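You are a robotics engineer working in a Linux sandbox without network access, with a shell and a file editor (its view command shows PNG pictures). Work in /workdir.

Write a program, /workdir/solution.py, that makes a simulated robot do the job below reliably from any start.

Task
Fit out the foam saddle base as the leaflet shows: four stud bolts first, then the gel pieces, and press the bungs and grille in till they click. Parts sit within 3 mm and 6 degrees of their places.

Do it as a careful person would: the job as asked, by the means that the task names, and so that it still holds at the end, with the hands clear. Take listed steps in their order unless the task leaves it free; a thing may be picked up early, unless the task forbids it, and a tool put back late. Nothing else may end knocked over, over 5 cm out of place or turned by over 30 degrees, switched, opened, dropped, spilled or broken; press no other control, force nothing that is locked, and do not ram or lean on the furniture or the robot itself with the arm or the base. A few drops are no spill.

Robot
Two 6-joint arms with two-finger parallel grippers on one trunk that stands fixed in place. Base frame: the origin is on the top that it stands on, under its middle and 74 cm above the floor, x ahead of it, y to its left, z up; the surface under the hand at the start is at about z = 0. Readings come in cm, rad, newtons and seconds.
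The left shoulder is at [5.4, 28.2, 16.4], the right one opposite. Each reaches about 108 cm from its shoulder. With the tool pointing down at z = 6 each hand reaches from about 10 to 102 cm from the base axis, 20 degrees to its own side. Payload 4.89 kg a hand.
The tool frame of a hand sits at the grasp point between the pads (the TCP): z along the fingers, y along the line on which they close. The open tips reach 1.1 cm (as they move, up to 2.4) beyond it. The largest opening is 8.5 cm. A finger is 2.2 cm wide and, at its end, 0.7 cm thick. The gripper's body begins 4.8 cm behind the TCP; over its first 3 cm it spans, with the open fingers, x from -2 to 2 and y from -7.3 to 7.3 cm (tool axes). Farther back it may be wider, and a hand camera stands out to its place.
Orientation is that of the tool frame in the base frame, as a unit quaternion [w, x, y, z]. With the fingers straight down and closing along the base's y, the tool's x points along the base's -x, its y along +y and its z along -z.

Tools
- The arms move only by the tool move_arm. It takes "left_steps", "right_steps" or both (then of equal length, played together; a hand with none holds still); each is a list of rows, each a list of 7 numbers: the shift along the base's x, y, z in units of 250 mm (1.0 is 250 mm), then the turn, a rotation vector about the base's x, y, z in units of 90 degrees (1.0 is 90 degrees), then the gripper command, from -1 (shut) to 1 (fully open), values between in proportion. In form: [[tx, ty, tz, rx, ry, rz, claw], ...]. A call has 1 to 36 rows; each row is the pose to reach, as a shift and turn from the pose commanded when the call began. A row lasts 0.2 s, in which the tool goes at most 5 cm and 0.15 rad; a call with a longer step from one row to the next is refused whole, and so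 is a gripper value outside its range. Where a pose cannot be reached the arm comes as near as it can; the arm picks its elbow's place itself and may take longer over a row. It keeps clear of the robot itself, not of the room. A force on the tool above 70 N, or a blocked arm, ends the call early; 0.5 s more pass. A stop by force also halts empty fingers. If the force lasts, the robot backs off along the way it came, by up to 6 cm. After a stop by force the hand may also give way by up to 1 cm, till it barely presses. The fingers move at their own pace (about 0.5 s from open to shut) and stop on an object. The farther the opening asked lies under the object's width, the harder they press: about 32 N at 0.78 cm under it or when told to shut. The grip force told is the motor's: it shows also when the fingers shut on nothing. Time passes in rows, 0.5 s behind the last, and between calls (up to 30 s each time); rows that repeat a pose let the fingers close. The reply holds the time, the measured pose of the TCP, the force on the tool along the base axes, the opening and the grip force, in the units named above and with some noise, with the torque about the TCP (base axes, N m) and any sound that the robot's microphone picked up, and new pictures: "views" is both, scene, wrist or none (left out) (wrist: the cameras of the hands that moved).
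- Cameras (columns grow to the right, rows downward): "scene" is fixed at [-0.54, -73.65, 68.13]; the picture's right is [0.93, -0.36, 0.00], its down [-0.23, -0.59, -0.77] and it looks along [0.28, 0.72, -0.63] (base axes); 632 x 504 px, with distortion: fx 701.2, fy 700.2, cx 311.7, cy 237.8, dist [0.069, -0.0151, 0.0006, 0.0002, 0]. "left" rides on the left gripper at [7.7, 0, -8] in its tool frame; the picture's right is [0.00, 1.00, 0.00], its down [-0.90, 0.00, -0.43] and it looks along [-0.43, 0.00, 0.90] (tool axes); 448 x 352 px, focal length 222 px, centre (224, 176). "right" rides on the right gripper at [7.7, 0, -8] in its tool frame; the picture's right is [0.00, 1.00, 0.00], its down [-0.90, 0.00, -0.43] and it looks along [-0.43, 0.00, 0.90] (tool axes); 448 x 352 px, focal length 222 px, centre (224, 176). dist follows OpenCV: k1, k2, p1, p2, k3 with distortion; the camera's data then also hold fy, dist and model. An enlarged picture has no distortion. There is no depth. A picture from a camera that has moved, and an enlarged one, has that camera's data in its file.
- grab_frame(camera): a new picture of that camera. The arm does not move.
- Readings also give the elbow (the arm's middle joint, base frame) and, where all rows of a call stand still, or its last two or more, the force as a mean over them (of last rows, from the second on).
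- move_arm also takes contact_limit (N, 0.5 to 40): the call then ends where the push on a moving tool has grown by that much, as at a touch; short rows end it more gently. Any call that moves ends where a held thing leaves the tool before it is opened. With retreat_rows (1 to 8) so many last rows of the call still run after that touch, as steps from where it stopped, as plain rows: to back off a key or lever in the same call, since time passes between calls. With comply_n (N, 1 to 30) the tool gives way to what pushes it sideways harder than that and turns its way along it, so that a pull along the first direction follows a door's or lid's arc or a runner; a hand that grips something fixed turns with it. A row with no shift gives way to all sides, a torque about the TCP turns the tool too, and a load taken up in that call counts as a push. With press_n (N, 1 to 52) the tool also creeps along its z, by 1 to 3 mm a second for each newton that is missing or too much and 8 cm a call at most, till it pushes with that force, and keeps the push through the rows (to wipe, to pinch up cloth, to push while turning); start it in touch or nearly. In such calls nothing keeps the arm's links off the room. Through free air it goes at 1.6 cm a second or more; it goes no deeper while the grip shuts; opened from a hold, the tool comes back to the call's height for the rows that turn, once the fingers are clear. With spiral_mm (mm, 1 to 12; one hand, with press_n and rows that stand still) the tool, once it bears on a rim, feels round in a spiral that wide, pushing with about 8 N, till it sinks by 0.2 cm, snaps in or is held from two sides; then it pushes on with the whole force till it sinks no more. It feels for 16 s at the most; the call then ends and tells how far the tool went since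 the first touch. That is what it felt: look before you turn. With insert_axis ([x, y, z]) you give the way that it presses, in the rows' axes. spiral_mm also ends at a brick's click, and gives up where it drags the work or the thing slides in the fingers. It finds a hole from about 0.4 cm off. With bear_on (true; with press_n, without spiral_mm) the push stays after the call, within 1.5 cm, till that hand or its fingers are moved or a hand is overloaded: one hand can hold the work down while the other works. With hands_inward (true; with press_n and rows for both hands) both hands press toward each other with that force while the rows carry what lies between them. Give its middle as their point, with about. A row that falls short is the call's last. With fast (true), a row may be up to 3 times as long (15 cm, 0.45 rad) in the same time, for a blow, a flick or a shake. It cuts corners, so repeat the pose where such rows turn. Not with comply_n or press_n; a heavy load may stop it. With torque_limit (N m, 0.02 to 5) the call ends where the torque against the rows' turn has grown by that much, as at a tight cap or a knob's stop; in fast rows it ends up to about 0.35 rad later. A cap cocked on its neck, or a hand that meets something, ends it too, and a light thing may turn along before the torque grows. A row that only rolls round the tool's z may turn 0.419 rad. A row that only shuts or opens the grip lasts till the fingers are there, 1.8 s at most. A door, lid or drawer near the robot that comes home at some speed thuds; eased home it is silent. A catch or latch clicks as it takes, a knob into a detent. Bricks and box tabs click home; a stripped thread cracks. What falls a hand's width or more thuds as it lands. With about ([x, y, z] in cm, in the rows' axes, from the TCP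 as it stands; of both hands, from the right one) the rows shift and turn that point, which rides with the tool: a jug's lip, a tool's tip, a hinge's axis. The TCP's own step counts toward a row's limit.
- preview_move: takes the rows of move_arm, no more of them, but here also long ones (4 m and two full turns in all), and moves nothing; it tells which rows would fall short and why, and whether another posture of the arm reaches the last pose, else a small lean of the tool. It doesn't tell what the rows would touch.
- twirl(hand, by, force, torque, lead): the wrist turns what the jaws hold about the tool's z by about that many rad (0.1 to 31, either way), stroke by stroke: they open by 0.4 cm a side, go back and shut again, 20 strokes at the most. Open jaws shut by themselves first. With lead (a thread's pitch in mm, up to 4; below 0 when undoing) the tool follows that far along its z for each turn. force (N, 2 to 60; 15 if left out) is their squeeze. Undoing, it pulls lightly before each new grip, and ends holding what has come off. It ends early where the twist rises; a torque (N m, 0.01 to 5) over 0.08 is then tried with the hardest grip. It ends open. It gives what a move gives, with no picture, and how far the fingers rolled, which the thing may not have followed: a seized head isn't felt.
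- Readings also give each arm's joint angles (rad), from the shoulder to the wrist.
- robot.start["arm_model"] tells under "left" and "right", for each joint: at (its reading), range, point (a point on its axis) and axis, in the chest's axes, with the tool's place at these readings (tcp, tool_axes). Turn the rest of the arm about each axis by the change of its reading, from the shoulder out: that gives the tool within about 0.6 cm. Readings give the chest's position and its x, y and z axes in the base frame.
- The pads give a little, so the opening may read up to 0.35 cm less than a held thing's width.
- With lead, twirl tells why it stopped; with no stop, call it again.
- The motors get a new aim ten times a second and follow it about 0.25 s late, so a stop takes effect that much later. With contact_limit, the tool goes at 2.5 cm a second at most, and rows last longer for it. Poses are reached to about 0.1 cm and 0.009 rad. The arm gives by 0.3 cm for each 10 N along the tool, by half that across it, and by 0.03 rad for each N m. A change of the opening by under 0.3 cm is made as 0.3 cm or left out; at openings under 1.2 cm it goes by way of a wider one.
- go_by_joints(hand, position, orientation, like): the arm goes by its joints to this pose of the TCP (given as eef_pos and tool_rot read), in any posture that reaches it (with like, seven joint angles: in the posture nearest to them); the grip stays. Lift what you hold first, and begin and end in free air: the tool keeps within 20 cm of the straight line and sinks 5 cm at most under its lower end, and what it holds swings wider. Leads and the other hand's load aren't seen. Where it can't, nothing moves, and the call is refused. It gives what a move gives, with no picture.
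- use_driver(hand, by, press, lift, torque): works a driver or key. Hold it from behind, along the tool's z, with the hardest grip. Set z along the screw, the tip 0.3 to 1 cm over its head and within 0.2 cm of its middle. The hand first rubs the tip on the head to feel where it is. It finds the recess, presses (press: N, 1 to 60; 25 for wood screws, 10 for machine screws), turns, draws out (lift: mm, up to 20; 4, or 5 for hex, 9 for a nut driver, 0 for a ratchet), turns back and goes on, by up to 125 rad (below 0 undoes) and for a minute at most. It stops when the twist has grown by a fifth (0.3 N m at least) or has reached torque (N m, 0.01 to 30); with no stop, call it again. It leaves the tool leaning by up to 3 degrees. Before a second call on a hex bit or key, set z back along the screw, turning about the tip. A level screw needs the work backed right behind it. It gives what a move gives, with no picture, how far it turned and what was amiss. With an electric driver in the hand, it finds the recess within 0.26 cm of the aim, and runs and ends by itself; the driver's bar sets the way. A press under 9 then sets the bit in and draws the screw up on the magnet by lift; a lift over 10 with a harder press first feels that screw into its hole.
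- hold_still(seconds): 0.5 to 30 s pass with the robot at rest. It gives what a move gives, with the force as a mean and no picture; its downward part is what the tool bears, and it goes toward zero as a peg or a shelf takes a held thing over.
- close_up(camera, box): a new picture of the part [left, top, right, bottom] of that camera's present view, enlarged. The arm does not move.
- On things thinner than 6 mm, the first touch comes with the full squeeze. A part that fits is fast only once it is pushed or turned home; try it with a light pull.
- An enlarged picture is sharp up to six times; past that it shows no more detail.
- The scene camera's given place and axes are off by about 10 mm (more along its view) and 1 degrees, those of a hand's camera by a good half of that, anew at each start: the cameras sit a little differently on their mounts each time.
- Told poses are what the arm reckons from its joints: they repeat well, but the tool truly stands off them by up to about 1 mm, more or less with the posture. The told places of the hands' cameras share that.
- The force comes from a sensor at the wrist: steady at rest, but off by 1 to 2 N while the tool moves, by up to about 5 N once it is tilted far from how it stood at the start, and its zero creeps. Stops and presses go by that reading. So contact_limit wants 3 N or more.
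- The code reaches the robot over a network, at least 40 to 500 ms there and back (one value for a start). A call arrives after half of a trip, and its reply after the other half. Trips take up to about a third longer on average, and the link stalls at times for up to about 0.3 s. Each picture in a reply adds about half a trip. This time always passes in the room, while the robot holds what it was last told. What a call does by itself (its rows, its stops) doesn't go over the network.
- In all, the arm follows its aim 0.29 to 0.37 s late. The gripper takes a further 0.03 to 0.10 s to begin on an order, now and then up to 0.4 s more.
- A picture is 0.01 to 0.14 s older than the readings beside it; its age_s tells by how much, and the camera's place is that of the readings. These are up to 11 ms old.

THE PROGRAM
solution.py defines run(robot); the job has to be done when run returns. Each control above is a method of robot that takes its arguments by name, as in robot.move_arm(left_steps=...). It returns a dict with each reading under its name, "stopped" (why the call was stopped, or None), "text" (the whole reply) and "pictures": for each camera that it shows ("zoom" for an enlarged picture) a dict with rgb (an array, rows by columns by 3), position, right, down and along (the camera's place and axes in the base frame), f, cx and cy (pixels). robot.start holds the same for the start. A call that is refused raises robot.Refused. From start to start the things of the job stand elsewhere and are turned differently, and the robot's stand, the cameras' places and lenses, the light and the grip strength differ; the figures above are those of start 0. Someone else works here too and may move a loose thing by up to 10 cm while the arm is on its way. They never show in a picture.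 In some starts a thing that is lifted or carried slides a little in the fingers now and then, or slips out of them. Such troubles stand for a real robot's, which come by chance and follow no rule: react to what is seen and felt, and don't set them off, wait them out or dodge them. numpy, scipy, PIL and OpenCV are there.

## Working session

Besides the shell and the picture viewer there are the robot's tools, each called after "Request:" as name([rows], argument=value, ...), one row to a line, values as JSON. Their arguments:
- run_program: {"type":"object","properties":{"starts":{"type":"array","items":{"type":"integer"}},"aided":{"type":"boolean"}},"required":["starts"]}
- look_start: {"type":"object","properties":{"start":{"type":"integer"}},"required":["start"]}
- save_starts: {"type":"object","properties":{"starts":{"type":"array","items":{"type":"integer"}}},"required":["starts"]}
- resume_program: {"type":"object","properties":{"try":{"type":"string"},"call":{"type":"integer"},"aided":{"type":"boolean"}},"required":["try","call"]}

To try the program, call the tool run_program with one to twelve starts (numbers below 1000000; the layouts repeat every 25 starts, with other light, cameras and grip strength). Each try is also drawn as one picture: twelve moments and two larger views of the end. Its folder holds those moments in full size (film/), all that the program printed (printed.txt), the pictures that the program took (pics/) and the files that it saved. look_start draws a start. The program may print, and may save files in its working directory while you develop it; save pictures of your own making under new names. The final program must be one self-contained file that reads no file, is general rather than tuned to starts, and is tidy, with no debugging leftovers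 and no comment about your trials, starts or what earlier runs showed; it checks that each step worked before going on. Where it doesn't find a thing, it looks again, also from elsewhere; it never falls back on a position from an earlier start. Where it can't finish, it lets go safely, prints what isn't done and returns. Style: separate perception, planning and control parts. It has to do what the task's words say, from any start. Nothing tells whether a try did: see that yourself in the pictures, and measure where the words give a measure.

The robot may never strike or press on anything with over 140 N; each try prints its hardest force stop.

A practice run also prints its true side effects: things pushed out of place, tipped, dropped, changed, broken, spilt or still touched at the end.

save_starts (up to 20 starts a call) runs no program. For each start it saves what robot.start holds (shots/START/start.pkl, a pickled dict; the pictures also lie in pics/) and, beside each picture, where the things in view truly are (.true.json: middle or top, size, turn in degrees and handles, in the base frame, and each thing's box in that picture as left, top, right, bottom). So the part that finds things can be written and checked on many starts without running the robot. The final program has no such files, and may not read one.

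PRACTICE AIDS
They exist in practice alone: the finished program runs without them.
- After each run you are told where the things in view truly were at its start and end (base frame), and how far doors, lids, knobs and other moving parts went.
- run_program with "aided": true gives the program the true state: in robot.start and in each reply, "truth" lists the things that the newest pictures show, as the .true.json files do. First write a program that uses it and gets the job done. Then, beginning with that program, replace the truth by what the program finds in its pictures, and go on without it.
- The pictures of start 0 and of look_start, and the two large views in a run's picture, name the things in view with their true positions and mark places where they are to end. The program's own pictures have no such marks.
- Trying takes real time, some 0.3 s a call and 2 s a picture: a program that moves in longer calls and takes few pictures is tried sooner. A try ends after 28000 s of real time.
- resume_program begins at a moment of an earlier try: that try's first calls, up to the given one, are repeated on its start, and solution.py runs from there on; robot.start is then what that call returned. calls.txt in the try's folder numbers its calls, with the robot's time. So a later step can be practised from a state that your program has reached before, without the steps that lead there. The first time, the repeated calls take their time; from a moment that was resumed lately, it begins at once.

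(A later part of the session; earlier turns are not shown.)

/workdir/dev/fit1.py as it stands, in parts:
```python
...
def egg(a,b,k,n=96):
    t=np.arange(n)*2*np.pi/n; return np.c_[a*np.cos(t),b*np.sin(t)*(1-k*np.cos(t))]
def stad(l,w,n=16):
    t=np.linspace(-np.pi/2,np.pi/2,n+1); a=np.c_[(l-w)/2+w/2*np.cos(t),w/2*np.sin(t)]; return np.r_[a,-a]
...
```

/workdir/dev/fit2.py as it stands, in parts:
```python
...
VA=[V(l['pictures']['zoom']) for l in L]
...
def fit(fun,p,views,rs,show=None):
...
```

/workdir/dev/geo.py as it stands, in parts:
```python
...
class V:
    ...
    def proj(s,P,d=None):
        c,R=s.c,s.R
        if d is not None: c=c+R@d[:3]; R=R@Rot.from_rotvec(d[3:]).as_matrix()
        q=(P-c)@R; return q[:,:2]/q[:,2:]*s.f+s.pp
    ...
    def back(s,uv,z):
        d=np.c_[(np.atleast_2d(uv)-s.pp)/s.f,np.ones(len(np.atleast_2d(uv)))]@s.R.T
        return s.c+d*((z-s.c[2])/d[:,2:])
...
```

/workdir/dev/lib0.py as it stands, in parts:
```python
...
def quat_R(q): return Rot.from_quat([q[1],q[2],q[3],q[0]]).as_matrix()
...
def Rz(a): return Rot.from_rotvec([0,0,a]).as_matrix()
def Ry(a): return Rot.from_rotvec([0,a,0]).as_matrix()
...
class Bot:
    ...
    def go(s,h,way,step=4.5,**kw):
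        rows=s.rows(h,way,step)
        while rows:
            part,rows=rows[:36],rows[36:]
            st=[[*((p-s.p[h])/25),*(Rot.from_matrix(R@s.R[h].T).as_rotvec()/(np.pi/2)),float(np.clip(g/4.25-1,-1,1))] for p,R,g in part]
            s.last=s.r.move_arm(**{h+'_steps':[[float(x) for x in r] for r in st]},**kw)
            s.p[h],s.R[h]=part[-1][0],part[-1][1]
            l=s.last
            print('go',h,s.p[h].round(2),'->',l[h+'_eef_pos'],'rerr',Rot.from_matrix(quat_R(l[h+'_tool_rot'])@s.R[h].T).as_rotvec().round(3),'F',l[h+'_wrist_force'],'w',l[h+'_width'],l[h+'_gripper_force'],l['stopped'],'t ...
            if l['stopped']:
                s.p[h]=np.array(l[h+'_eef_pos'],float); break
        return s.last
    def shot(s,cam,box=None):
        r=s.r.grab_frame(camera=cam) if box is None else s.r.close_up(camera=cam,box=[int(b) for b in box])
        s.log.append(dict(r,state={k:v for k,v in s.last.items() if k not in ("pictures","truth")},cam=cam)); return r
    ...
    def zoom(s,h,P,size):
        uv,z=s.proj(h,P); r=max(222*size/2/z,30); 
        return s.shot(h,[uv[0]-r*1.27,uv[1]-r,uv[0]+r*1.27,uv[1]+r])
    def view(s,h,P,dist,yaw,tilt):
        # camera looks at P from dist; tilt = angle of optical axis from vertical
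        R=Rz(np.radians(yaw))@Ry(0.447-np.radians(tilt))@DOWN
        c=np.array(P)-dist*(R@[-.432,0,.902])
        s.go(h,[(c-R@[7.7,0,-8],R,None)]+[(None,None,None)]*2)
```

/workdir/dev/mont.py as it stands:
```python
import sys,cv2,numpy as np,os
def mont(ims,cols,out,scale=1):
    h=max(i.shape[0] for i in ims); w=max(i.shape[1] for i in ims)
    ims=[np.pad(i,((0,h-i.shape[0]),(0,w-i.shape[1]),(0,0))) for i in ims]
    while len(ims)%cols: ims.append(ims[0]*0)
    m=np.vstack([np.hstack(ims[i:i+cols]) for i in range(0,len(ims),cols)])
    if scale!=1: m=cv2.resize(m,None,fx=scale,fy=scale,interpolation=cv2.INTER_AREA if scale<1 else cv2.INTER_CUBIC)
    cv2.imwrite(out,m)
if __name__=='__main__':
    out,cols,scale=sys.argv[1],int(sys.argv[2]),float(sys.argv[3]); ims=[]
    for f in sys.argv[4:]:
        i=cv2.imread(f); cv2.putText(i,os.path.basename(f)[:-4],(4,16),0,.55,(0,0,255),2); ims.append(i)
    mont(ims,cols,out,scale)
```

```bash
cd /workdir; cut -c1-330 runs/006_start1/printed.txt | head -75; tail -1 runs/006_start1/printed.txt
```

```text
go left [35. 45. 32.] -> [34.98, 44.96, 31.98] rerr [ 0.002 -0.006  0.   ] F [0.2, 0.0, -0.4] w 8.53 0.1 None t 2.0
go right [ 35. -15.  25.] -> [35.01, -15.02, 25.04] rerr [ 0.002 -0.002  0.   ] F [-0.1, 0.0, 0.3] w 8.53 0.0 None t 3.8
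4.9 [35.0, -15.0, 25.0] [0.0, 0.0, 1.0, 0.0] [0.2, 0.1, 0.3]
6.1 [35.0, -15.0, 25.0] [0.0, 0.0, 1.0, 0.0] [0.0, -0.2, 0.2]
7.2 [35.0, -15.0, 25.0] [0.0, 0.0, 1.0, 0.0] [0.0, -0.2, 0.3]
8.4 [35.0, -15.0, 25.0] [0.0, 0.0, 1.0, 0.0] [0.5, 0.0, 0.2]
9.5 [35.0, -15.0, 25.0] [0.0, 0.0, 1.0, 0.0] [0.4, -0.1, 0.2]
10.6 [35.0, -15.0, 25.0] [0.0, 0.0, 1.0, 0.0] [0.2, -0.4, 0.2]
time_s: 10.6
left_eef_pos: [35.03, 44.97, 31.98]
left_tool_rot: [0.001, 0.001, 1.0, 0.0]
left_wrist_force: [0.1, 0.2, -0.1]
left_mean force: [0.3, 0.17, -0.22]
left_moment: [-0.01, 0.02, -0.02]
left_width: 8.53
left_gripper_force: 0.1
left_joint angles: [-0.579, -0.574, 0.0, 2.04, 1.468, 1.571, -0.581]
left_elbow: [-12.89, 28.82, 52.1]
right_eef_pos: [35.0, -15.0, 25.0]
right_tool_rot: [0.0, 0.0, 1.0, 0.0]
right_wrist_force: [0.2, -0.4, 0.2]
right_mean force: [0.19, -0.17, 0.3]
right_moment: [0.08, 0.03, 0.0]
right_width: 8.53
right_gripper_force: 0.0
right_joint angles: [0.405, -0.262, 0.0, 2.046, 1.782, 1.571, 0.405]
right_elbow: [-4.41, -45.7, 57.4]
chest position: [-0.01, -0.0, 16.39]
chest axes: [[1.0, 0.0, 0.0], [0.0, 1.0, 0.0], [0.0, 0.0, 1.0]]
head pan, tilt: [-0.007, 1.223] dict_keys(['stopped', 'text', 'time_s', 'left_eef_pos', 'left_tool_rot', 'left_wrist_force', 'left_mean force', 'left_moment', 'left_width', 'left_gripper_force', 'left_joint angles', 'left_elbow', 'right_eef_pos', 'right_tool_rot', 'right_wrist_force', 'right_mean force', 'right_moment', 'right_w
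go right [ 35. -15.  25.] -> [35.0, -15.0, 25.0] rerr [0. 0. 0.] F [-0.1, -0.3, 0.2] w 8.53 0.0 None t 11.7
go right [ 35. -15.  25.] -> [35.0, -15.0, 25.0] rerr [0. 0. 0.] F [0.1, -0.1, 0.4] w 8.53 0.0 None t 12.7
go right [ 35. -15.  25.] -> [35.0, -15.0, 25.0] rerr [0. 0. 0.] F [0.0, -0.2, 0.5] w 8.53 0.0 None t 13.7
go right [ 35.03 -15.    25.  ] -> [35.0, -15.0, 25.0] rerr [0. 0. 0.] F [0.1, -0.3, 0.3] w 8.53 0.1 None t 14.8
go right [ 35.06 -15.    25.  ] -> [35.0, -15.0, 25.0] rerr [0. 0. 0.] F [0.3, -0.1, 0.5] w 8.53 0.0 None t 15.8
go right [ 35.09 -15.    25.  ] -> [35.11, -15.02, 25.0] rerr [0. 0. 0.] F [0.0, -0.1, 0.2] w 8.53 0.2 None t 16.8
go right [ 35.12 -15.    25.  ] -> [35.1, -15.02, 25.0] rerr [0. 0. 0.] F [-0.1, -0.1, 0.2] w 8.53 0.0 None t 17.8
go right [ 35.09 -15.    25.  ] -> [35.1, -15.02, 25.0] rerr [0. 0. 0.] F [-0.1, 0.0, 0.3] w 8.53 0.0 None t 18.9
go right [ 35.06 -15.    25.  ] -> [35.1, -15.02, 25.0] rerr [0. 0. 0.] F [-0.1, -0.2, 0.2] w 8.53 0.1 None t 19.9
go right [ 35.03 -15.    25.  ] -> [35.01, -15.01, 24.99] rerr [0. 0. 0.] F [0.4, -0.1, 0.2] w 8.53 0.0 None t 20.9
go right [ 35. -15.  25.] -> [35.01, -15.01, 24.99] rerr [0. 0. 0.] F [0.3, 0.1, 0.1] w 8.53 0.1 None t 22.0
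go right [ 35.  -15.   24.7] -> [34.99, -15.0, 24.7] rerr [0.    0.002 0.   ] F [0.4, -0.2, 0.8] w 8.53 0.0 None t 23.0
go right [ 35.  -15.   24.4] -> [35.0, -15.0, 24.37] rerr [0. 0. 0.] F [0.4, -0.5, 0.3] w 8.53 0.0 None t 24.0
go right [ 35.  -15.   24.1] -> [35.0, -15.02, 24.08] rerr [0. 0. 0.] F [0.2, -0.3, 0.2] w 8.53 0.0 None t 25.1
go right [ 35.  -15.   23.8] -> [35.01, -14.98, 23.8] rerr [0.    0.002 0.   ] F [0.3, -0.4, 0.3] w 8.53 0.1 None t 26.1
dict_keys(['stopped', 'text', 'time_s', 'left_eef_pos', 'left_tool_rot', 'left_wrist_force', 'left_moment', 'left_width', 'left_gripper_force', 'left_joint angles', 'left_elbow', 'right_eef_pos', 'right_tool_rot', 'right_wrist_force', 'right_moment', 'right_width', 'right_gripper_force', 'right_joint angles', 'right_elbow', "rig
go right [ 35.  -15.   23.8] -> [35.01, -14.98, 23.81] rerr [0. 0. 0.] F [0.3, -0.6, 0.8] w 6.98 0.1 None t 27.3
go right [ 35.  -15.   23.8] -> [35.01, -14.98, 23.81] rerr [0. 0. 0.] F [0.1, -0.7, 0.8] w 5.0 0.1 None t 28.8
go right [ 35.  -15.   23.8] -> [35.01, -14.98, 23.81] rerr [0. 0. 0.] F [0.3, -0.7, 0.5] w 3.53 0.2 None t 30.2
go right [ 35.  -15.   23.8] -> [35.01, -14.98, 23.81] rerr [0. 0. 0.] F [0.4, -0.8, 0.7] w 2.02 0.1 None t 31.7
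go right [ 35.  -15.   23.8] -> [35.01, -14.98, 23.8] rerr [0. 0. 0.] F [0.2, -0.7, 0.7] w 0.0 21.3 None t 33.1
go right [ 35.  -15.   23.8] -> [35.01, -14.98, 23.8] rerr [0. 0. 0.] F [0.2, -0.6, 0.7] w 6.55 0.0 None t 34.8
(5.6, -23.6) -120 right hand would fall short: row 3 (row 3: the arm would meet the robot's body; short by 10.2 cm and 0.0 rad; no clear posture reaches the last pose from here; it does with the tool turned by [0.07, -0.244, 0.0] rad about the base axes)
(5.6, -23.6) -60 right hand would fall short: row 2, 3 (row 2: the arm would meet the robot's body; short by 5.1 cm and 0.0 rad; no clear posture reaches the last pose from here; it does with the tool turned by [-0.07, -0.244, 0.0] rad about the base axes)
(5.6, -23.6) 0 right hand would fall short: row 2, 3 (row 2: the arm would meet the robot's body; short by 1.3 cm and 0.0 rad; no clear posture reaches the last pose from here; it does with the tool turned by [-0.262, 0.0, 0.0] rad about the base axes)
(5.6, -23.6) 60 right hand would fall short: row 2, 3 (row 2: the arm would meet the robot's body; short by 2.0 cm and 0.0 rad; no clear posture reaches the last pose from here; it does with the tool turned by [-0.262, -0.454, 0.0] rad about the base axes)
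(5.6, -23.6) 120 right hand would fall short: row 2, 3 (row 2: the arm would meet the robot's body; short by 5.1 cm and 0.0 rad; no clear posture reaches the last pose from here; it does with the tool turned by [-0.07, -0.244, 0.0] rad about the base axes)
(5.6, -23.6) 170 right hand would fall short: row 2, 3 (row 2: the arm would meet the robot's body; short by 2.8 cm and 0.0 rad; no clear posture reaches the last pose from here; it does with the tool turned by [-0.052, -0.262, 0.0] rad about the base axes)
(5.3, -14.2) -120 right hand would fall short: row 2, 3 (row 2: joint 6 at its end (1 is at the shoulder); short by 3.5 cm and 0.0 rad; another posture of the arm reaches the last pose)
(5.3, -14.2) -60 every row is in reach
(5.3, -14.2) 0 every row is in reach
(5.3, -14.2) 60 every row is in reach
(5.3, -14.2) 120 every row is in reach
(5.3, -14.2) 170 every row is in reach
(10.2, -29.2) -120 right hand would fall short: row 2, 3 (row 2: the arm would meet the robot's body; short by 7.0 cm and 0.0 rad; no clear posture reaches the last pose from here; it does with the tool turned by [-0.262, -0.454, 0.0] rad about the base axes)
(10.2, -29.2) -60 right hand would fall short: row 2, 3 (row 2: the arm would meet the robot's body; short by 8.2 cm and 0.0 rad; no clear posture reaches the last pose from here; it does with the tool turned by [-0.506, 0.14, 0.0] rad about the base axes)
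(10.2, -29.2) 0 right hand would fall short: row 2, 3 (row 2: the arm would meet the robot's body; short by 5.6 cm and 0.0 rad; no clear posture reaches the last pose from here)
(10.2, -29.2) 60 right hand would fall short: row 2, 3 (row 2: the arm would meet the robot's body; short by 7.0 cm and 0.0 rad; no clear posture reaches the last pose from here; it does with the tool turned by [-0.454, 0.262, 0.0] rad about the base axes)
(10.2, -29.2) 120 right hand would fall short: row 2, 3 (row 2: the arm would meet the robot's body; short by 8.2 cm and 0.0 rad; no clear posture reaches the last pose from here; it does with the tool turned by [-0.506, 0.14, 0.0] rad about the base axes)
(10.2, -29.2) 170 right hand would fall short: row 2, 3 (row 2: the arm would meet the robot's body; short by 4.9 cm and 0.0 rad; no clear posture reaches the last pose from here)
(15, -24) -120 right hand would fall short: row 3 (row 3: the arm would meet the robot's body; short by 4.0 cm and 0.0 rad; no clear posture reaches the last pose from here; it does with the tool turned by [-0.14, -0.227, 0.0] rad about the base axes)
(15, -24) -60 right hand would fall short: row 2, 3 (row 2: the arm would meet the robot's body; short by 0.5 cm and 0.0 rad; no clear posture reaches the last pose from here; it does with the tool turned by [-0.122, 0.227, 0.0] rad about the base axes)
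(15, -24) 0 right hand would fall short: row 3 (row 3: the arm would meet the robot's body; short by 10.4 cm and 0.0 rad; no clear posture reaches the last pose from here; it does with the tool turned by [-0.262, 0.0, 0.0] rad about the base axes)
(15, -24) 60 right hand would fall short: row 3 (row 3: the arm would meet the robot's body; short by 5.8 cm and 0.0 rad; no clear posture reaches the last pose from here; it does with the tool turned by [-0.14, -0.227, 0.0] rad about the base axes)
(15, -24) 120 right hand would fall short: row 2, 3 (row 2: the arm would meet the robot's body; short by 0.5 cm and 0.0 rad; no clear posture reaches the last pose from here; it does with the tool turned by [-0.07, -0.244, 0.0] rad about the base axes)
{'stopped': None, 'text': 'right hand would fall short: row 2, 3 (row 2: the arm would meet the other arm; short by 12.1 cm and 0.0 rad; no clear posture reaches the last pose from here)', 'right hand would fall short': 'row 2, 3 (row 2: the arm would meet the other arm; short by 12.1 cm and 0.0 rad; no clear posture reaches the last pose from here)', 'pictures': {}}
```

```bash
cd /workdir
python3 - <<'E'
import sys;sys.path.insert(0,'dev')
from geo import *
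np.set_printoptions(precision=4,suppress=True,linewidth=150)
for h in('left','right'):
  A=[]
  for s in range(25):
    d=pickle.load(open(f'shots/{s}/start.pkl','rb')); v=V(d['pictures'][h]); R=quat_R(d[h+'_tool_rot'])
    A.append(np.r_[R.T@(v.c-d[h+'_eef_pos']),(R.T@v.R).ravel()])
  print(np.mean(A,0),np.std(A,0))
L=pickle.load(open('runs/006_start1/log.pkl','rb'))
ims=[]
for l in L:
    v=V(l['pictures']['zoom']); s=l['state']; R=quat_R(s['right_tool_rot']); w=s['right_width']
    print(R.T@(v.c-s['right_eef_pos']),v.R.ravel())
    tip=1.1+np.sqrt(5.749**2-(w/2-.55)**2)-4.4
    im=np.clip(v.rgb[:,:,::-1]*1.6,0,255).astype(np.uint8)
    for sg in(1,-1):
        P=np.array([[x,sg*(w/2+y),tip-z] for x in(-1.1,1.1) for y in(0,.7) for z in(0,3.75)])@R.T+s['right_eef_pos']
        for u in v.proj(P): cv2.circle(im,tuple(u.round().astype(int)),2,(0,0,255),-1)
    ims.append(im)
mont([ims[i] for i in(0,1,3)],3,'view/a.png')
E
```

```text
[ 7.6575 -0.0196 -7.9992 -0.0004 -0.9026 -0.4304  1.     -0.0003 -0.0003  0.0002 -0.4304  0.9026] [0.0783 0.0491 0.0187 0.0009 0.0004 0.0008 0.     0.0009 0.001  0.001  0.0008 0.0004]
[ 7.668   0.0122 -8.0343 -0.0002 -0.9027 -0.4302  1.     -0.0002 -0.0002  0.0001 -0.4302  0.9027] [0.0386 0.0498 0.0231 0.0008 0.0005 0.0011 0.     0.0009 0.0009 0.001  0.0011 0.0005]
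[ 7.68  0.02 -8.01] [-0.0005  0.9028  0.4301  1.      0.0008 -0.0005 -0.0008  0.4301 -0.9028]
[ 7.68  0.02 -8.01] [-0.0005  0.9028  0.43    1.      0.0008 -0.0005 -0.0008  0.43   -0.9028]
[ 7.68  0.02 -8.01] [-0.0005  0.9028  0.43    1.      0.0008 -0.0005 -0.0008  0.43   -0.9028]
[ 7.68  0.02 -8.01] [-0.0005  0.9028  0.43    1.      0.0008 -0.0005 -0.0008  0.43   -0.9028]
[ 7.68  0.02 -8.01] [-0.0005  0.9028  0.43    1.      0.0008 -0.0005 -0.0008  0.43   -0.9028]
```

View /workdir/view/a.png

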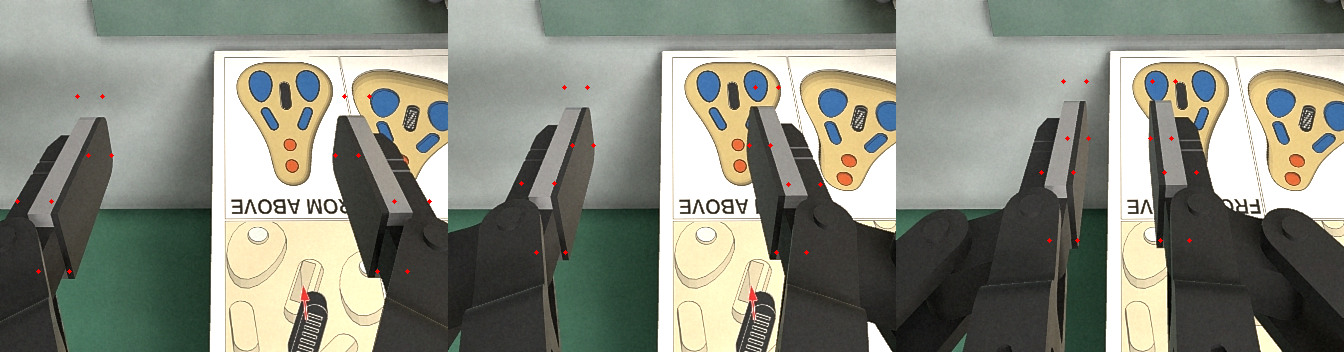

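```bash
cd /workdir; mkdir -p dev/src; cat > dev/fit3.py <<'E'
from fit2 import *
def sil(g):
    def f(p,v):
        W=np.vstack([np.c_[o,np.full(len(o),z)] for o,z in g(p[4:])])@Rz(p[3]).T+p[:3]
        uv=v.proj(W); h=cv2.convexHull(uv.astype(np.float32),returnPoints=False)[:,0]; H=uv[h]; c=v.proj(p0[None,:3]+[0,0,.8])[0]
        out=[]
        for e in (0,1e-3):
            t=np.arange(160)/160*2*np.pi+e; d=np.c_[np.cos(t),np.sin(t)]; E=np.roll(H,-1,0)-H; N=np.c_[E[:,1],-E[:,0]]; s=((H-c)*N).sum(1)/(d@N.T+1e-12); s[s<0]=1e9
            out.append(v.back(c+d*s.min(1)[:,None],-6))
        return out+[True]
    return f
for v in VA[27:35]:
    r=v.rgb.astype(np.float32); f=np.clip((r[...,2]-r[...,0])/(r[...,2]+r[...,0]+10),0,.5)*200
    v.im=np.dstack([cv2.GaussianBlur(f,(0,0),.8)]*3)
for c in (.2,.5,1):
  p0=np.array([-9.5,-17,-6.3,np.radians(20),3.8,2.5,.18,1.6,.15,c]);n=20
  print(n,fit(sil(lambda q:[(egg(*q[:3],n),0),(egg(*q[:3],n),q[3]-q[5]),(egg(q[0]-q[4],q[1]-q[4],q[2],n),q[3])]),p0,[27,28,29,30],[10,5,3,2]))
  p0=np.array([2,-22,-6.3,np.radians(-12),5.3,1.9,1.6,.15,c]);n=8
  print(n,fit(sil(lambda q:[(stad(*q[:2],n),0),(stad(*q[:2],n),q[2]-q[4]),(stad(q[0]-2*q[3],q[1]-2*q[3],n),q[2])]),p0,[31,32,33,34],[10,5,3,2]))
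ims=[np.clip(255*(VA[i].rgb[::-1,::-1,::-1]/255.)**.5,0,255).astype(np.uint8) for i in (34,38,44)]
mont([ims[0][100:270,30:400],ims[1][100:270,30:400],ims[2][90:280,120:300]],3,'view/a.png',1.4)
E
python3 dev/fit3.py
```

```text
20 (array([ -9.449, -17.005,  -6.142,   0.346,   3.79 ,   2.496,   0.177,   1.304,   0.089,   0.348]), np.float64(0.39655715514434553), 640)
8 (array([  2.027, -22.009,  -6.128,  -0.208,   5.284,   1.912,   1.311,   0.105,   0.293]), np.float64(0.3070842530999973), 640)
20 (array([ -9.449, -17.005,  -6.142,   0.346,   3.79 ,   2.496,   0.177,   1.304,   0.089,   0.347]), np.float64(0.3983465430053368), 640)
8 (array([  2.027, -22.009,  -6.128,  -0.208,   5.284,   1.912,   1.311,   0.105,   0.293]), np.float64(0.306638709832199), 640)
20 (array([ -9.446, -17.003,  -6.142,   0.348,   3.787,   2.497,   0.181,   1.279,   0.057,   0.478]), np.float64(0.4022925144761271), 640)
8 (array([  2.027, -22.009,  -6.128,  -0.208,   5.284,   1.912,   1.311,   0.105,   0.293]), np.float64(0.30648386904695135), 640)
```

View /workdir/view/a.png

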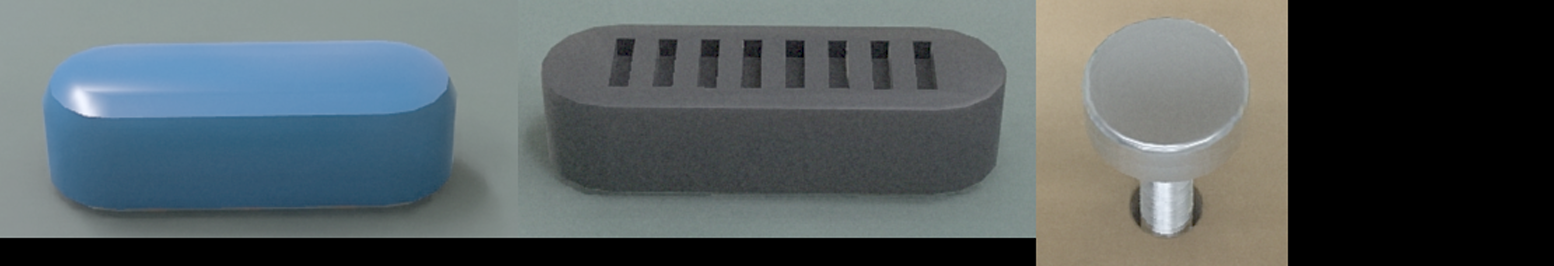

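```bash
cd /workdir; cat > dev/src/00_head.py <<'E'
"""Fit out the foam saddle base: stud bolts, gel pads and strips, then bungs and grille.

Lengths are in cm, angles in rad, forces in N.  Poses are 4 x 4 matrices in the base frame.
The file has five parts: geometry, models, perception, planning and control.
"""
from dataclasses import dataclass, field
from itertools import product

import cv2
import numpy as np
from numpy.linalg import inv, norm
from scipy.optimize import least_squares
from scipy.spatial.transform import Rotation

# ======================================================================================
# Geometry
# ======================================================================================

X, Y, Z = np.eye(3)
DOWN = np.diag([-1.0, 1.0, -1.0])  # the tool pointing down, camera toward the robot


def turn(vector):
    return cv2.Rodrigues(np.asarray(vector, float))[0]


def turn_vector(rotation):
    return Rotation.from_matrix(rotation).as_rotvec()


def turn_between(a, b):
    """The shortest rotation that takes the unit vector a to b."""
    axis = np.cross(a, b)
    return turn(axis / max(norm(axis), 1e-9) * np.arctan2(norm(axis), a @ b))


def frame(rotation=np.eye(3), position=(0.0, 0.0, 0.0)):
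    pose = np.eye(4)
    pose[:3, :3], pose[:3, 3] = rotation, position
    return pose


def flat(x, y, z, yaw=0.0):
    return frame(turn(Z * yaw), (x, y, z))


def shifted(pose, shift):
    return frame(pose[:3, :3], pose[:3, 3] + shift)


def nudged(pose, step):
    """The pose after a shift step[:3] and a turn step[3:], both in its own axes."""
    return pose @ frame(turn(step[3:]), step[:3])


def step_between(a, b):
    """The step for which nudged(a, step) is b."""
    change = inv(a) @ b
    return np.r_[change[:3, 3], turn_vector(change[:3, :3])]


def place(pose, points):
    return np.asarray(points, float) @ pose[:3, :3].T + pose[:3, 3]


def unit(vectors):
    return vectors / np.maximum(norm(vectors, axis=-1, keepdims=True), 1e-9)


def wrap(angle):
    return (angle + np.pi) % (2 * np.pi) - np.pi


def bearing(vector):
    return np.arctan2(vector[1], vector[0])


def angle_between(a, b):
    return np.arccos(np.clip(a @ b, -1, 1))


def egg(half_length, half_width, taper=0.0, corners=32):
    t = np.arange(corners) * 2 * np.pi / corners
    return np.c_[half_length * np.cos(t), half_width * np.sin(t) * (1 - taper * np.cos(t))]


def disc(radius):
    return egg(radius, radius)


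def stadium(length, width):
    t = np.linspace(-np.pi / 2, np.pi / 2, 9)
    end = np.c_[length - width + width * np.cos(t), width * np.sin(t)] / 2
    return np.r_[end, -end]


def rectangle(x0, x1, y0, y1):
    return np.array([[x0, y0], [x1, y0], [x1, y1], [x0, y1]], float)


def at_height(outline, z):
    return np.c_[outline, np.full(len(outline), z)]


def box_points(xs, ys, zs, pitch):
    """Points about `pitch` apart on the faces of a box."""
    spans = np.array([xs, ys, zs], float)
    axes = [np.linspace(a, b, int(np.ceil(abs(b - a) / pitch)) + 1) for a, b in spans]
    grid = np.stack(np.meshgrid(*axes), -1).reshape(-1, 3)
    return grid[(np.isclose(grid, spans[:, 0]) | np.isclose(grid, spans[:, 1])).any(1)]


def along_loop(loop, count):
    """Evenly spaced points on a closed polygon, and its direction at each."""
    sides = np.roll(loop, -1, 0) - loop
    lengths = norm(sides, axis=1)
    ends = np.cumsum(lengths)
    at = (np.arange(count) + 0.5) / count * ends[-1]
    side = np.searchsorted(ends, at)
    direction = unit(sides[side])
    return loop[side] + direction * (at - ends[side] + lengths[side])[:, None], direction


E
cat > dev/src/10_models.py <<'E'
# ======================================================================================
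# Models: the kit, the work board and the hand
# ======================================================================================

@dataclass(eq=False)
class Kind:
    """A sort of part.  Its frame is in the middle of its underside, x along it, z up."""
    name: str
    colour: str
    length: float
    width: float
    height: float
    solids: list          # convex pieces, as corner points
    seatings: int         # ways round that it fits its seat; 0 if it is round
    clicks: bool = False

    @property
    def corners(self):
        return np.vstack(self.solids)

    def middle(self, pose):
        return place(pose, Z * self.height / 2)


def prism(outline, profile):
    """Corners of a solid whose outline(inset) is stacked at the (height, inset) pairs."""
    return np.vstack([at_height(outline(inset), z) for z, inset in profile])


def pad_outline(inset):
    return egg(3.8 - inset, 2.5 - inset, 0.18, 20)


def strip_outline(inset):
    return stadium(5.3 - 2 * inset, 1.9 - 2 * inset)


def grille_outline(inset):
    return stadium(6.5 - 2 * inset, 2.1 - 2 * inset)


def bung_outline(inset):
    return disc(1.18 - inset)


GEL_PROFILE = [(0, 0.15), (0.15, 0), (1.2, 0), (1.48, 0.1)]
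PLUG_PROFILE = [(0, 0.15), (0.15, 0), (1.5, 0), (1.6, 0.1)]
SHANK_LENGTH, SHANK_RADIUS, HEAD_RADIUS = 4.0, 0.3, 0.9

BOLT = Kind("stud bolt", "metal", 1.8, 1.8, 4.7, [
    prism(disc, [(SHANK_LENGTH, HEAD_RADIUS), (4.62, HEAD_RADIUS), (4.7, 0.82)]),
    prism(disc, [(0, SHANK_RADIUS), (SHANK_LENGTH, SHANK_RADIUS)])], 0)
PAD = Kind("large gel pad", "blue", 7.6, 5.0, 1.6, [prism(pad_outline, GEL_PROFILE)], 1)
STRIP = Kind("slim gel strip", "blue", 5.3, 1.9, 1.6, [prism(strip_outline, GEL_PROFILE)], 2)
BUNG = Kind("bung", "orange", 2.36, 2.36, 1.6, [prism(bung_outline, PLUG_PROFILE)], 0, True)
GRILLE = Kind("grille", "black", 6.5, 2.1, 1.6, [prism(grille_outline, PLUG_PROFILE)], 2, True)
KINDS = [BOLT, PAD, STRIP, BUNG, GRILLE]

# The saddle frame lies in the flat top of the base, with x toward its nose.
SADDLE_TOP, BOARD_TOP = 7.5, 1.2                   # over the table
POCKET_DEPTH, BORE_DEPTH, PLAY = 1.0, 1.9, 0.07
BORE_RADIUS, HOLE_RADIUS = 0.96, 0.36


@dataclass(eq=False)
class Seat:
    """Where a part belongs, and the rim of its recess, in the saddle frame."""
    name: str
    kind: Kind
    pose: np.ndarray
    rim: np.ndarray


def bore(where, x, y):
    return Seat(f"{where} {BOLT.name}", BOLT, flat(x, y, -BORE_DEPTH - SHANK_LENGTH),
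                at_height(disc(BORE_RADIUS) + (x, y), -POCKET_DEPTH))


def pocket(where, kind, outline, x, y, degrees=0):
    pose = flat(x, y, -POCKET_DEPTH, np.radians(degrees))
    return Seat(f"{where} {kind.name}", kind, pose,
                place(pose, at_height(outline(-PLAY), POCKET_DEPTH)))


SEATS = [  # in the order of the work
    bore("right", -7.2, -5.2), bore("left", -7.2, 5.2),
    bore("front nose", 11.2, 0), bore("rear nose", 7.0, 0),
    pocket("left", PAD, pad_outline, -6.2, 5.2), pocket("right", PAD, pad_outline, -6.2, -5.2),
    pocket("left", STRIP, strip_outline, 1.39, 3.7, -26),
    pocket("right", STRIP, strip_outline, 1.39, -3.7, 26),
    pocket("front", BUNG, bung_outline, 11.2, 0), pocket("rear", BUNG, bung_outline, 7.0, 0),
    pocket("vent", GRILLE, grille_outline, -3.9, 0)]

SADDLE_SIDE = np.array([(-12.3, 3.0), (-11.8, 6.0), (-10.5, 8.3), (-8.5, 9.9), (-6.0, 10.45),
                        (-3.5, 9.9), (-1.0, 8.7), (2.0, 6.8), (5.0, 5.2), (8.0, 4.3),
                        (11.0, 3.8), (13.0, 3.1), (14.2, 2.0), (14.75, 0.7)])
SADDLE_OUTLINE = np.r_[SADDLE_SIDE, SADDLE_SIDE[::-1] * (1, -1)]
BOARD_OUTLINE = rectangle(-15.5, 16.5, -31, 31)
RACK_OUTLINE, RACK_TOP = rectangle(-13, -4, 17, 26), 3.6
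PEGS = [(x, side * y) for x, y in [(-11.6, 8.4), (-0.6, 9.6), (11.4, 4.6)] for side in (1, -1)]
PEG_RADIUS, PEG_TOP = 0.75, 4.6
LEAFLET_FOOT, LEAFLET_SLOPE, LEAFLET_TOP = 18.0, 1.75, 27.0

FULL_OPENING, FINGER_HALF_WIDTH = 8.5, 1.1
CAMERA_TILT = np.radians(25.48)
CAMERA_MOUNT = frame(turn(-Y * CAMERA_TILT) @ turn(Z * np.pi / 2), (7.68, 0, -8.0))


def tip_reach(opening):
    """How far the finger tips stand beyond the TCP; they swing on parallel links."""
    return np.sqrt(5.75 ** 2 - (opening / 2 - 0.55) ** 2) - 3.3


def finger_boxes(opening):
    """The fingers as boxes (x span, y span, z span) in the tool frame, tips first."""
    tip, half = tip_reach(opening), opening / 2
    shapes = [(FINGER_HALF_WIDTH, half, half + 0.75, tip - 1.7, tip),
              (FINGER_HALF_WIDTH, half, half + 1.6, tip - 3.8, tip - 1.7),
              (2.0, half, min(half + 4.5, 7.3), -4.8, tip - 3.8),
              (2.0, 0, 7.3, -8.0, -4.8)]
    return [((-x, x), (side * y0, side * y1), (z0, z1))
            for x, y0, y1, z0, z1 in shapes for side in (1, -1)]


BODY_BOXES = [((-4.2, 4.2), (-4.8, 4.8), (-29, -7.8)), ((4.2, 10.5), (-2.6, 2.6), (-14, -6.8))]


E
cat > dev/src/20_picture.py <<'E'
# ======================================================================================
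# Perception
# ======================================================================================

def read_image(image, pixels):
    """Bilinear samples of an image at an (n, m, 2) array of pixel positions."""
    return cv2.remap(image, pixels.astype(np.float32), None, cv2.INTER_LINEAR,
                     borderMode=cv2.BORDER_REPLICATE)


class Picture:
    """A hand camera's picture with its geometry; `eye` corrects the told camera pose."""

    def __init__(self, data, eye, mount, opening):
        axes = Rotation.from_matrix(np.c_[data["right"], data["down"], data["along"]])
        self.told = frame(axes.as_matrix(), data["position"])
        self.pose = self.told @ eye
        self.tool = self.told @ inv(mount)
        self.opening = opening
        self.focal = data["f"]
        self.centre = np.array([data["cx"], data["cy"]]) - 0.5
        self.rgb = cv2.GaussianBlur(np.asarray(data["rgb"], np.float32), (0, 0), 0.8)
        self.size = np.array(self.rgb.shape[1::-1])

    def project(self, points, camera=None):
        camera = self.pose if camera is None else camera
        local = (points - camera[:3, 3]) @ camera[:3, :3]
        return local[..., :2] / np.maximum(local[..., 2:], 0.1) * self.focal + self.centre

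    def on_level(self, pixels, z):
        """Where the rays through these pixels meet the level z."""
        rays = at_height((np.atleast_2d(pixels) - self.centre) / self.focal, 1.0)
        rays = rays @ self.pose[:3, :3].T
        return self.pose[:3, 3] + rays * (z - self.pose[2, 3]) / np.minimum(rays[:, 2:], -0.05)

    def scale(self, point):
        """Pixels per cm at a point."""
        return self.focal / max((point - self.pose[:3, 3]) @ self.pose[:3, 2], 0.1)

    def cover(self, solids, margin=0):
        """Mask of what these convex solids cover."""
        mask = np.zeros(self.rgb.shape[:2], np.uint8)
        for solid in solids:
            pixels = np.clip(self.project(solid), -9000, 9000).round().astype(np.int32)
            cv2.fillConvexPoly(mask, cv2.convexHull(pixels), 1)
        return cv2.dilate(mask, np.ones((2 * margin + 1,) * 2, np.uint8)).astype(bool)

    def fingers(self, margin=3):
        return self.cover([place(self.tool, list(product(*box)))
                           for box in finger_boxes(self.opening)], margin)

    def shows(self, pixels, hidden):
        """Which pixel positions are inside the picture and outside the mask `hidden`."""
        column, row = np.moveaxis(np.clip(pixels, 0, self.size - 1).round().astype(int), -1, 0)
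        return ((pixels > 3) & (pixels < self.size - 4)).all(-1) & ~hidden[row, column]


E
cat > dev/build.sh <<'E'
#!/bin/bash
# usage: build.sh [tail.py]
cd /workdir; cat dev/src/*.py $1 > solution.py; python3 -c "import solution"
E
cat dev/lib0.py > solution.py; cat >> solution.py <<'E'
def arc(b,h,h0,h1,z,r=36):
    s=1 if h=='right' else -1; base=np.array([6,-42*s,0]); way=[]
    for a in np.radians(np.linspace(h0,h1,7)):
        a*=s; way.append((base+Rz(a)@[r,13.4*s,z],Rz(a)@DOWN,None))
    b.go(h,way)
def run(robot):
    b=Bot(robot); D=[]
    for h in('left','right'):
        b.go(h,[([*b.p[h][:2],max(b.p[h][2],34)],DOWN,None)])
    arc(b,'left',0,-110,32)
    for h,s in(('right',1),('left',-1)):
        if h=='left': arc(b,h,-110,0,32)
        Y=Rz(s*.5)
        b.go(h,[([30,0,40],Y@Ry(.3)@DOWN,None)]+[(None,None,None)]*3)
        r=b.shot(h); b.log[-1]['tag']='over'
        S=np.array([t['centre'] for t in r['truth'] if t['name'].startswith('foam')][0])+[-1.2,0,2.3]
        for yaw,tilt,d in [(-50,25,27),(20,0,25),(20,40,27),(110,20,27)]:
            b.view(h,S,d,yaw*s,tilt); b.zoom(h,S,22); b.log[-1]['tag']='cal'
        for x in (-20,-5,10):
            P=S+[x,24*s,-6]; b.view(h,P,42,30*s,10); b.shot(h,[94,22,354,226]); b.log[-1]['tag']='survey'
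        T={}
        for l in b.log:
            for t in l['truth']: T[(t['name'],tuple(t['centre']))]=t
        for t in T.values():
            if t['name'].split()[0] in('stud','large','slim','orange','vent') and (t['centre'][1]-S[1])*s>0:
                P=np.array(t['centre']); R=Rz(s*.9)@DOWN
                for o in ([5,4,10],[-2,-3,10]):
                    q=P-R@o; q[2]=max(q[2],12)
                    b.go(h,[(q,R,None)]+[(None,None,None)]*3)
                    if 'out of reach' in b.last['text']:
                        print(b.last['text']); b.p[h]=np.array(b.last[h+'_eef_pos']); b.R[h]=quat_R(b.last[h+'_tool_rot'])
                    b.zoom(h,P,max(t['size'])+3); b.log[-1].update(tag='close',thing=t)
        b.go(h,[([*b.p[h][:2],25],None,None)])
        arc(b,h,20,-110,32)
    pickle.dump(b.log,open('log.pkl','wb'))
E
sed -i "s/^            print('go'/            0 and print('go'/" solution.py
```

```text
(no output)
```

Request:
run_program(starts=[1,13,17,23], aided=true)

```text
start 1: the program ran to its end; ended at 141 s after 96 calls; force stops 1, the hardest at 70 N; side effects: none; picture: runs/007_start1/film.png
truly, at the start (base frame, cm): stud bolt middle [14.0, 24.0, 3.6], turned -90.0 degrees; stud bolt middle [19.0, 24.0, 3.6], turned -90.0 degrees; large gel pad middle [5.3, -14.2, 0.8], turned -174.0 degrees; large gel pad middle [5.6, -23.6, 0.8], turned 84.0 degrees; slim gel strip middle [30.8, -15.3, 2.0], turned -141.0 degrees; slim gel strip middle [28.9, -24.3, 2.0], turned -170.0 degrees; orange bung middle [26.5, 22.0, 2.0], turned -90.0 degrees; orange bung middle [29.0, 34.4, 2.0], turned -115.0 degrees; vent grille middle [35.0, 22.0, 2.0], turned -75.0 degrees; gel leaflet middle [53.0, 5.0, 13.3],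 turned -90.0 degrees; foam saddle base middle [26.2, 5.0, 5.2], turned -90.0 degrees; gel work board middle [25.5, 5.0, 2.3], turned -90.0 degrees
truly, at the end (base frame, cm): stud bolt middle [13.7, 23.6, 3.6], turned -90.0 degrees; stud bolt middle [13.7, 28.7, 3.6], turned -90.0 degrees; stud bolt middle [18.7, 23.6, 3.6], turned -90.0 degrees; stud bolt middle [18.7, 28.6, 3.6], turned -90.0 degrees; large gel pad middle [5.3, -14.2, 0.8], turned -174.0 degrees; large gel pad middle [5.1, -23.6, 0.8], turned 83.0 degrees; slim gel strip middle [30.3, -15.7, 2.0], turned -141.0 degrees; slim gel strip middle [28.3, -24.7, 2.0], turned -170.0 degrees; orange bung middle [26.2, 21.6, 2.0], turned -90.0 degrees; orange bung middle [28.7, 34.0, 2.0], turned -115.0 degrees; vent grille middle [34.7, 21.5, 2.0], turned -75.0 degrees
obot's body; short by 0.6 cm and 0.0 rad)
right_eef_pos: [6.3, -80.36, 31.98]
right_tool_rot: [-0.003, 0.819, 0.574, 0.0]
right_wrist_force: [0.6, -0.2, 0.3]
right_moment: [0.03, 0.09, 0.01]
right_width: 8.53
right_gripper_force: 0.1
right_joint angles: [-1.916, -0.314, 0.0, 1.901, 1.583, 1.576, 0.002]
right_elbow: [11.09, -29.89, 56.79]
left joints allow a turn about the tool's z of: [3.665, -2.269]
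chest position: [-0.01, -0.0, 16.39]
chest axes: [[1.0, 0.0, 0.0], [0.0, 1.0, 0.0], [0.0, 0.0, 1.0]]
head pan, tilt: [-0.007, 1.223]
stops so far: 1, the hardest at 70 N
time_s: 104.9
left_eef_pos: [4.87, -29.49, 12.03]
left_tool_rot: [0.002, 0.438, 0.899, 0.003]
left_wrist_force: [0.2, 0.9, 0.4]
left_moment: [-0.12, 0.04, -0.02]
left_width: 8.53
left_gripper_force: 0.0
left_joint angles: [1.4, 0.604, 0.0, 1.363, 1.965, 1.578, 0.494]
left_elbow: [9.41, 18.11, 51.39]
left hand out of reach, approached as far as the arm can: row 6 (row 6: the arm would meet the other arm; short by 0.9 cm and 0.0 rad)
right_eef_pos: [6.31, -80.36, 31.98]
right_tool_rot: [-0.003, 0.819, 0.574, 0.0]
right_wrist_force: [0.5, -0.4, 0.2]
right_moment: [0.06, 0.06, 0.01]
right_width: 8.53
right_gripper_force: 0.1
right_joint angles: [-1.916, -0.314, 0.0, 1.901, 1.583, 1.576, 0.002]
right_elbow: [11.09, -29.89, 56.79]
left joints allow a turn about the tool's z of: [0.0, -0.175]
chest position: [-0.01, -0.0, 16.39]
chest axes: [[1.0, 0.0, 0.0], [0.0, 1.0, 0.0], [0.0, 0.0, 1.0]]
head pan, tilt: [-0.007, 1.223]
stops so far: 1, the hardest at 70 N
time_s: 119.4
left_eef_pos: [6.41, -29.53, 11.95]
left_tool_rot: [0.0, 0.434, 0.901, 0.0]
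left_wrist_force: [0.2, 0.0, -1.4]
left_moment: [0.03, 0.02, 0.0]
left_width: 8.53
left_gripper_force: 0.1
left_joint angles: [1.377, 0.604, 0.0, 1.365, 1.969, 1.571, 0.48]
left_elbow: [10.0, 18.19, 51.41]
left hand out of reach, approached as far as the arm can: row 6 (row 6: the arm would meet the other arm; short by 1.4 cm and 0.0 rad)
right_eef_pos: [6.29, -80.36, 31.98]
right_tool_rot: [-0.003, 0.819, 0.574, 0.0]
right_wrist_force: [0.5, -0.4, 0.0]
right_moment: [0.06, 0.07, 0.01]
right_width: 8.53
right_gripper_force: 0.1
right_joint angles: [-1.916, -0.314, 0.0, 1.901, 1.583, 1.576, 0.002]
right_elbow: [11.09, -29.89, 56.79]
left joints allow a turn about the tool's z of: [0.0, 0.0]
chest position: [-0.01, -0.0, 16.39]
chest axes: [[1.0, 0.0, 0.0], [0.0, 1.0, 0.0], [0.0, 0.0, 1.0]]
head pan, tilt: [-0.007, 1.223]
stops so far: 1, the hardest at 70 N

start 13: the program ran to its end; ended at 137 s after 84 calls; force stops 1, the hardest at 70 N; side effects: none; picture: runs/007_start13/film.png
truly, at the start (base frame, cm): stud bolt middle [24.0, 19.0, 3.6], turned -90.0 degrees; stud bolt middle [19.2, 23.5, 1.4], turned -95.0 degrees; stud bolt middle [29.0, 19.0, 3.6], turned -90.0 degrees; stud bolt middle [29.0, 24.0, 3.6], turned -90.0 degrees; large gel pad middle [25.5, -17.0, 2.0], turned -70.0 degrees; large gel pad middle [29.3, -31.7, 1.8], turned -78.0 degrees; slim gel strip middle [42.1, -16.2, 2.0], turned -156.0 degrees; slim gel strip middle [37.0, -22.0, 2.0], turned -102.0 degrees; orange bung middle [36.5, 17.0, 2.0], turned -90.0 degrees; orange bung middle [47.8, 27.5, 2.0], turned 97.0 degrees; vent grille middle [40.9, 18.5, 2.0], turned -173.0 degrees; foam saddle base middle [36.2, 0.0, 5.2], turned -90.0 degrees; yellow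 cloth middle [37.6, 48.2, 1.8], its own corners [[26.0, 44.4, 0.1], [35.1, 47.7, 0.1], [49.4, 57.6, 0.1], [38.7, 43.6, 5.5]], 21% lying open; gel leaflet middle [63.3, 11.4, 13.3], turned -91.0 degrees; gel work board middle [35.5, 0.0, 2.3], turned -90.0 degrees
truly, at the end (base frame, cm): stud bolt middle [24.0, 19.0, 3.6], turned -90.0 degrees; stud bolt middle [19.2, 23.5, 1.4], turned -95.0 degrees; stud bolt middle [29.0, 19.0, 3.6], turned -90.0 degrees; stud bolt middle [29.0, 24.0, 3.6], turned -90.0 degrees; large gel pad middle [25.5, -17.0, 2.0], turned -70.0 degrees; large gel pad middle [29.3, -31.7, 1.8], turned -78.0 degrees; slim gel strip middle [42.1, -16.2, 2.0], turned -156.0 degrees; slim gel strip middle [37.0, -22.0, 2.0], turned -102.0 degrees; orange bung middle [36.5, 17.0, 2.0], turned -90.0 degrees; orange bung middle [47.8, 27.5, 2.0], turned 97.0 degrees; vent grille middle [40.9, 18.5, 2.0], turned -173.0 degrees

start 17: the program ran to its end; ended at 129 s after 84 calls; force stops 0; side effects: none; picture: runs/007_start17/film.png
truly, at the start (base frame, cm): stud bolt middle [20.1, 21.4, 3.6], turned -33.0 degrees; stud bolt middle [29.3, 15.5, 3.6], turned 164.0 degrees; stud bolt middle [29.0, 24.0, 3.6], turned -90.0 degrees; large gel pad middle [16.7, -9.3, 1.4], turned -56.0 degrees; large gel pad middle [25.6, -30.3, 2.0], turned -29.0 degrees; slim gel strip middle [38.0, -16.6, 2.0], turned -170.0 degrees; slim gel strip middle [37.0, -33.6, 1.0], turned -70.0 degrees; orange bung middle [36.5, 17.0, 2.0], turned -90.0 degrees; orange bung middle [38.7, 23.8, 2.0], turned -161.0 degrees; vent grille middle [45.0, 17.0, 2.0], turned -75.0 degrees; gel leaflet middle [63.0, 0.0, 13.3], turned -90.0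 degrees; foam saddle base middle [36.2, 0.0, 5.2], turned -90.0 degrees; gel work board middle [35.5, 0.0, 2.3], turned -90.0 degrees; yellow cloth middle [37.6, 48.2, 1.8], its own corners [[26.0, 44.4, 0.1], [35.1, 47.7, 0.1], [49.4, 57.6, 0.1], [38.7, 43.6, 5.5]], 21% lying open
truly, at the end (base frame, cm): stud bolt middle [20.1, 21.4, 3.6], turned -33.0 degrees; stud bolt middle [14.8, 26.9, 2.4], turned -144.0 degrees; stud bolt middle [29.3, 15.5, 3.6], turned 164.0 degrees; stud bolt middle [29.0, 24.0, 3.6], turned -90.0 degrees; large gel pad middle [16.7, -9.3, 1.4], turned -56.0 degrees; large gel pad middle [25.6, -30.3, 2.0], turned -29.0 degrees; slim gel strip middle [38.0, -16.6, 2.0], turned -170.0 degrees; slim gel strip middle [37.0, -33.6, 1.0], turned -70.0 degrees; orange bung middle [36.5, 17.0, 2.0], turned -90.0 degrees; orange bung middle [38.7, 23.8, 2.0], turned -161.0 degrees; vent grille middle [45.0, 17.0, 2.0], turned -75.0 degrees
time_s: 107.3
left_eef_pos: [26.26, -30.15, 11.28]
left_tool_rot: [0.008, 0.484, 0.875, 0.009]
left_wrist_force: [-0.7, 0.6, -0.2]
left_moment: [-0.09, -0.09, 0.0]
left_width: 8.51
left_gripper_force: 0.2
left_joint angles: [1.124, 0.691, 0.0, 1.237, 1.93, 1.593, 0.113]
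left_elbow: [17.0, 17.29, 49.19]
left hand out of reach, approached as far as the arm can: row 7 (row 7: the arm would meet the other arm; short by 0.7 cm and 0.0 rad)
right_eef_pos: [11.47, -86.26, 29.93]
right_tool_rot: [-0.015, 0.718, 0.695, -0.029]
right_wrist_force: [0.2, 0.2, 0.1]
right_moment: [-0.03, 0.01, -0.01]
right_width: 8.51
right_gripper_force: 0.0
right_joint angles: [-1.719, -0.157, 0.0, 1.845, 1.716, 1.63, -0.117]
right_elbow: [7.71, -35.49, 58.42]
left joints allow a turn about the tool's z of: [1.92, 0.0]
chest position: [0.0, 0.01, 16.41]
chest axes: [[1.0, 0.0, 0.0], [0.0, 1.0, 0.0], [0.0, 0.0, 1.0]]

start 23: the program crashed; ended at 76 s after 45 calls; force stops 1, the hardest at 70 N; side effects: gel leaflet is still touched; picture: runs/007_start23/film.png
truly, at the start (base frame, cm): stud bolt middle [15.7, 17.5, 3.6], turned -4.0 degrees; stud bolt middle [12.1, 21.0, 0.6], turned 93.0 degrees; stud bolt middle [23.7, 16.1, 3.6], turned 91.0 degrees; stud bolt middle [24.0, 24.0, 3.6], turned -90.0 degrees; large gel pad middle [14.2, -18.1, 2.0], turned 99.0 degrees; large gel pad middle [24.2, -27.3, 2.0], turned -3.0 degrees; slim gel strip middle [34.6, -16.1, 2.0], turned -20.0 degrees; slim gel strip middle [32.1, -27.3, 2.0], turned 75.0 degrees; orange bung middle [31.5, 17.0, 2.0], turned -90.0 degrees; orange bung middle [38.9, 27.5, 2.0], turned 28.0 degrees; vent grille middle [40.0, 17.0, 2.0], turned -75.0 degrees; gel leaflet middle [58.7, -0.7, 13.3], turned -89.0 degrees; yellow cloth middle [32.6, 48.2, 1.8], its own corners [[21.0, 44.4, 0.1], [30.1, 47.7, 0.1], [44.4, 57.7, 0.1], [33.6, 43.6, 5.5]], 21% lying open; foam saddle base middle [31.2, 0.0, 5.2], turned -90.0 degrees; gel work board middle [30.5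, 0.0, 2.3], turned -90.0 degrees
truly, at the end (base frame, cm): stud bolt middle [15.7, 17.5, 3.6], turned -4.0 degrees; stud bolt middle [12.1, 21.0, 0.6], turned 93.0 degrees; stud bolt middle [23.7, 16.1, 3.6], turned 91.0 degrees; stud bolt middle [24.0, 24.0, 3.6], turned -90.0 degrees; large gel pad middle [14.2, -18.1, 2.0], turned 99.0 degrees; large gel pad middle [24.2, -27.3, 2.0], turned -3.0 degrees; slim gel strip middle [34.6, -16.1, 2.0], turned -20.0 degrees; slim gel strip middle [32.1, -27.3, 2.0], turned 75.0 degrees; orange bung middle [31.5, 17.0, 2.0], turned -90.0 degrees; orange bung middle [38.9, 27.5, 2.0], turned 28.0 degrees; vent grille middle [40.0, 17.0, 2.0], turned -75.0 degrees; gel leaflet middle [60.4, -0.6, 13.3], turned -90.0 degrees; gel work board middle [30.5, 0.0, 2.3], turned -90.0 degrees; foam saddle base middle [31.2, 0.0, 5.2], turned -90.0 degrees; yellow cloth middle [32.6, 48.2, 1.8], its own corners [[21.0, 44.4, 0.1], [30.1, 47.7, 0.1], [44.4, 57.7, 0.1], [33.6, 43.6, 5.5]], 21% lying open
Traceback (most recent call last):
  File "solution.py", line 83, in run
    b.zoom(h,P,max(t['size'])+3); b.log[-1].update(tag='close',thing=t)
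    ~~~~~~^^^^^^^^^^^^^^^^^^^^^^
  File "solution.py", line 46, in zoom
    return s.shot(h,[uv[0]-r*1.27,uv[1]-r,uv[0]+r*1.27,uv[1]+r])
           ~~~~~~^^^^^^^^^^^^^^^^^^^^^^^^^^^^^^^^^^^^^^^^^^^^^^^
  File "solution.py", line 39, in shot
    r=s.r.grab_frame(camera=cam) if box is None else s.r.close_up(camera=cam,box=[int(b) for b in box])
                                                     ~~~~~~~~~~~~^^^^^^^^^^^^^^^^^^^^^^^^^^^^^^^^^^^^^^
Refused: 469 is not a number from 0 to 448
```

```bash
cd /workdir; ls runs
```

```text
002_start1
004_start0
005_start11
006_start1
007_start1
007_start13
007_start17
007_start23
```

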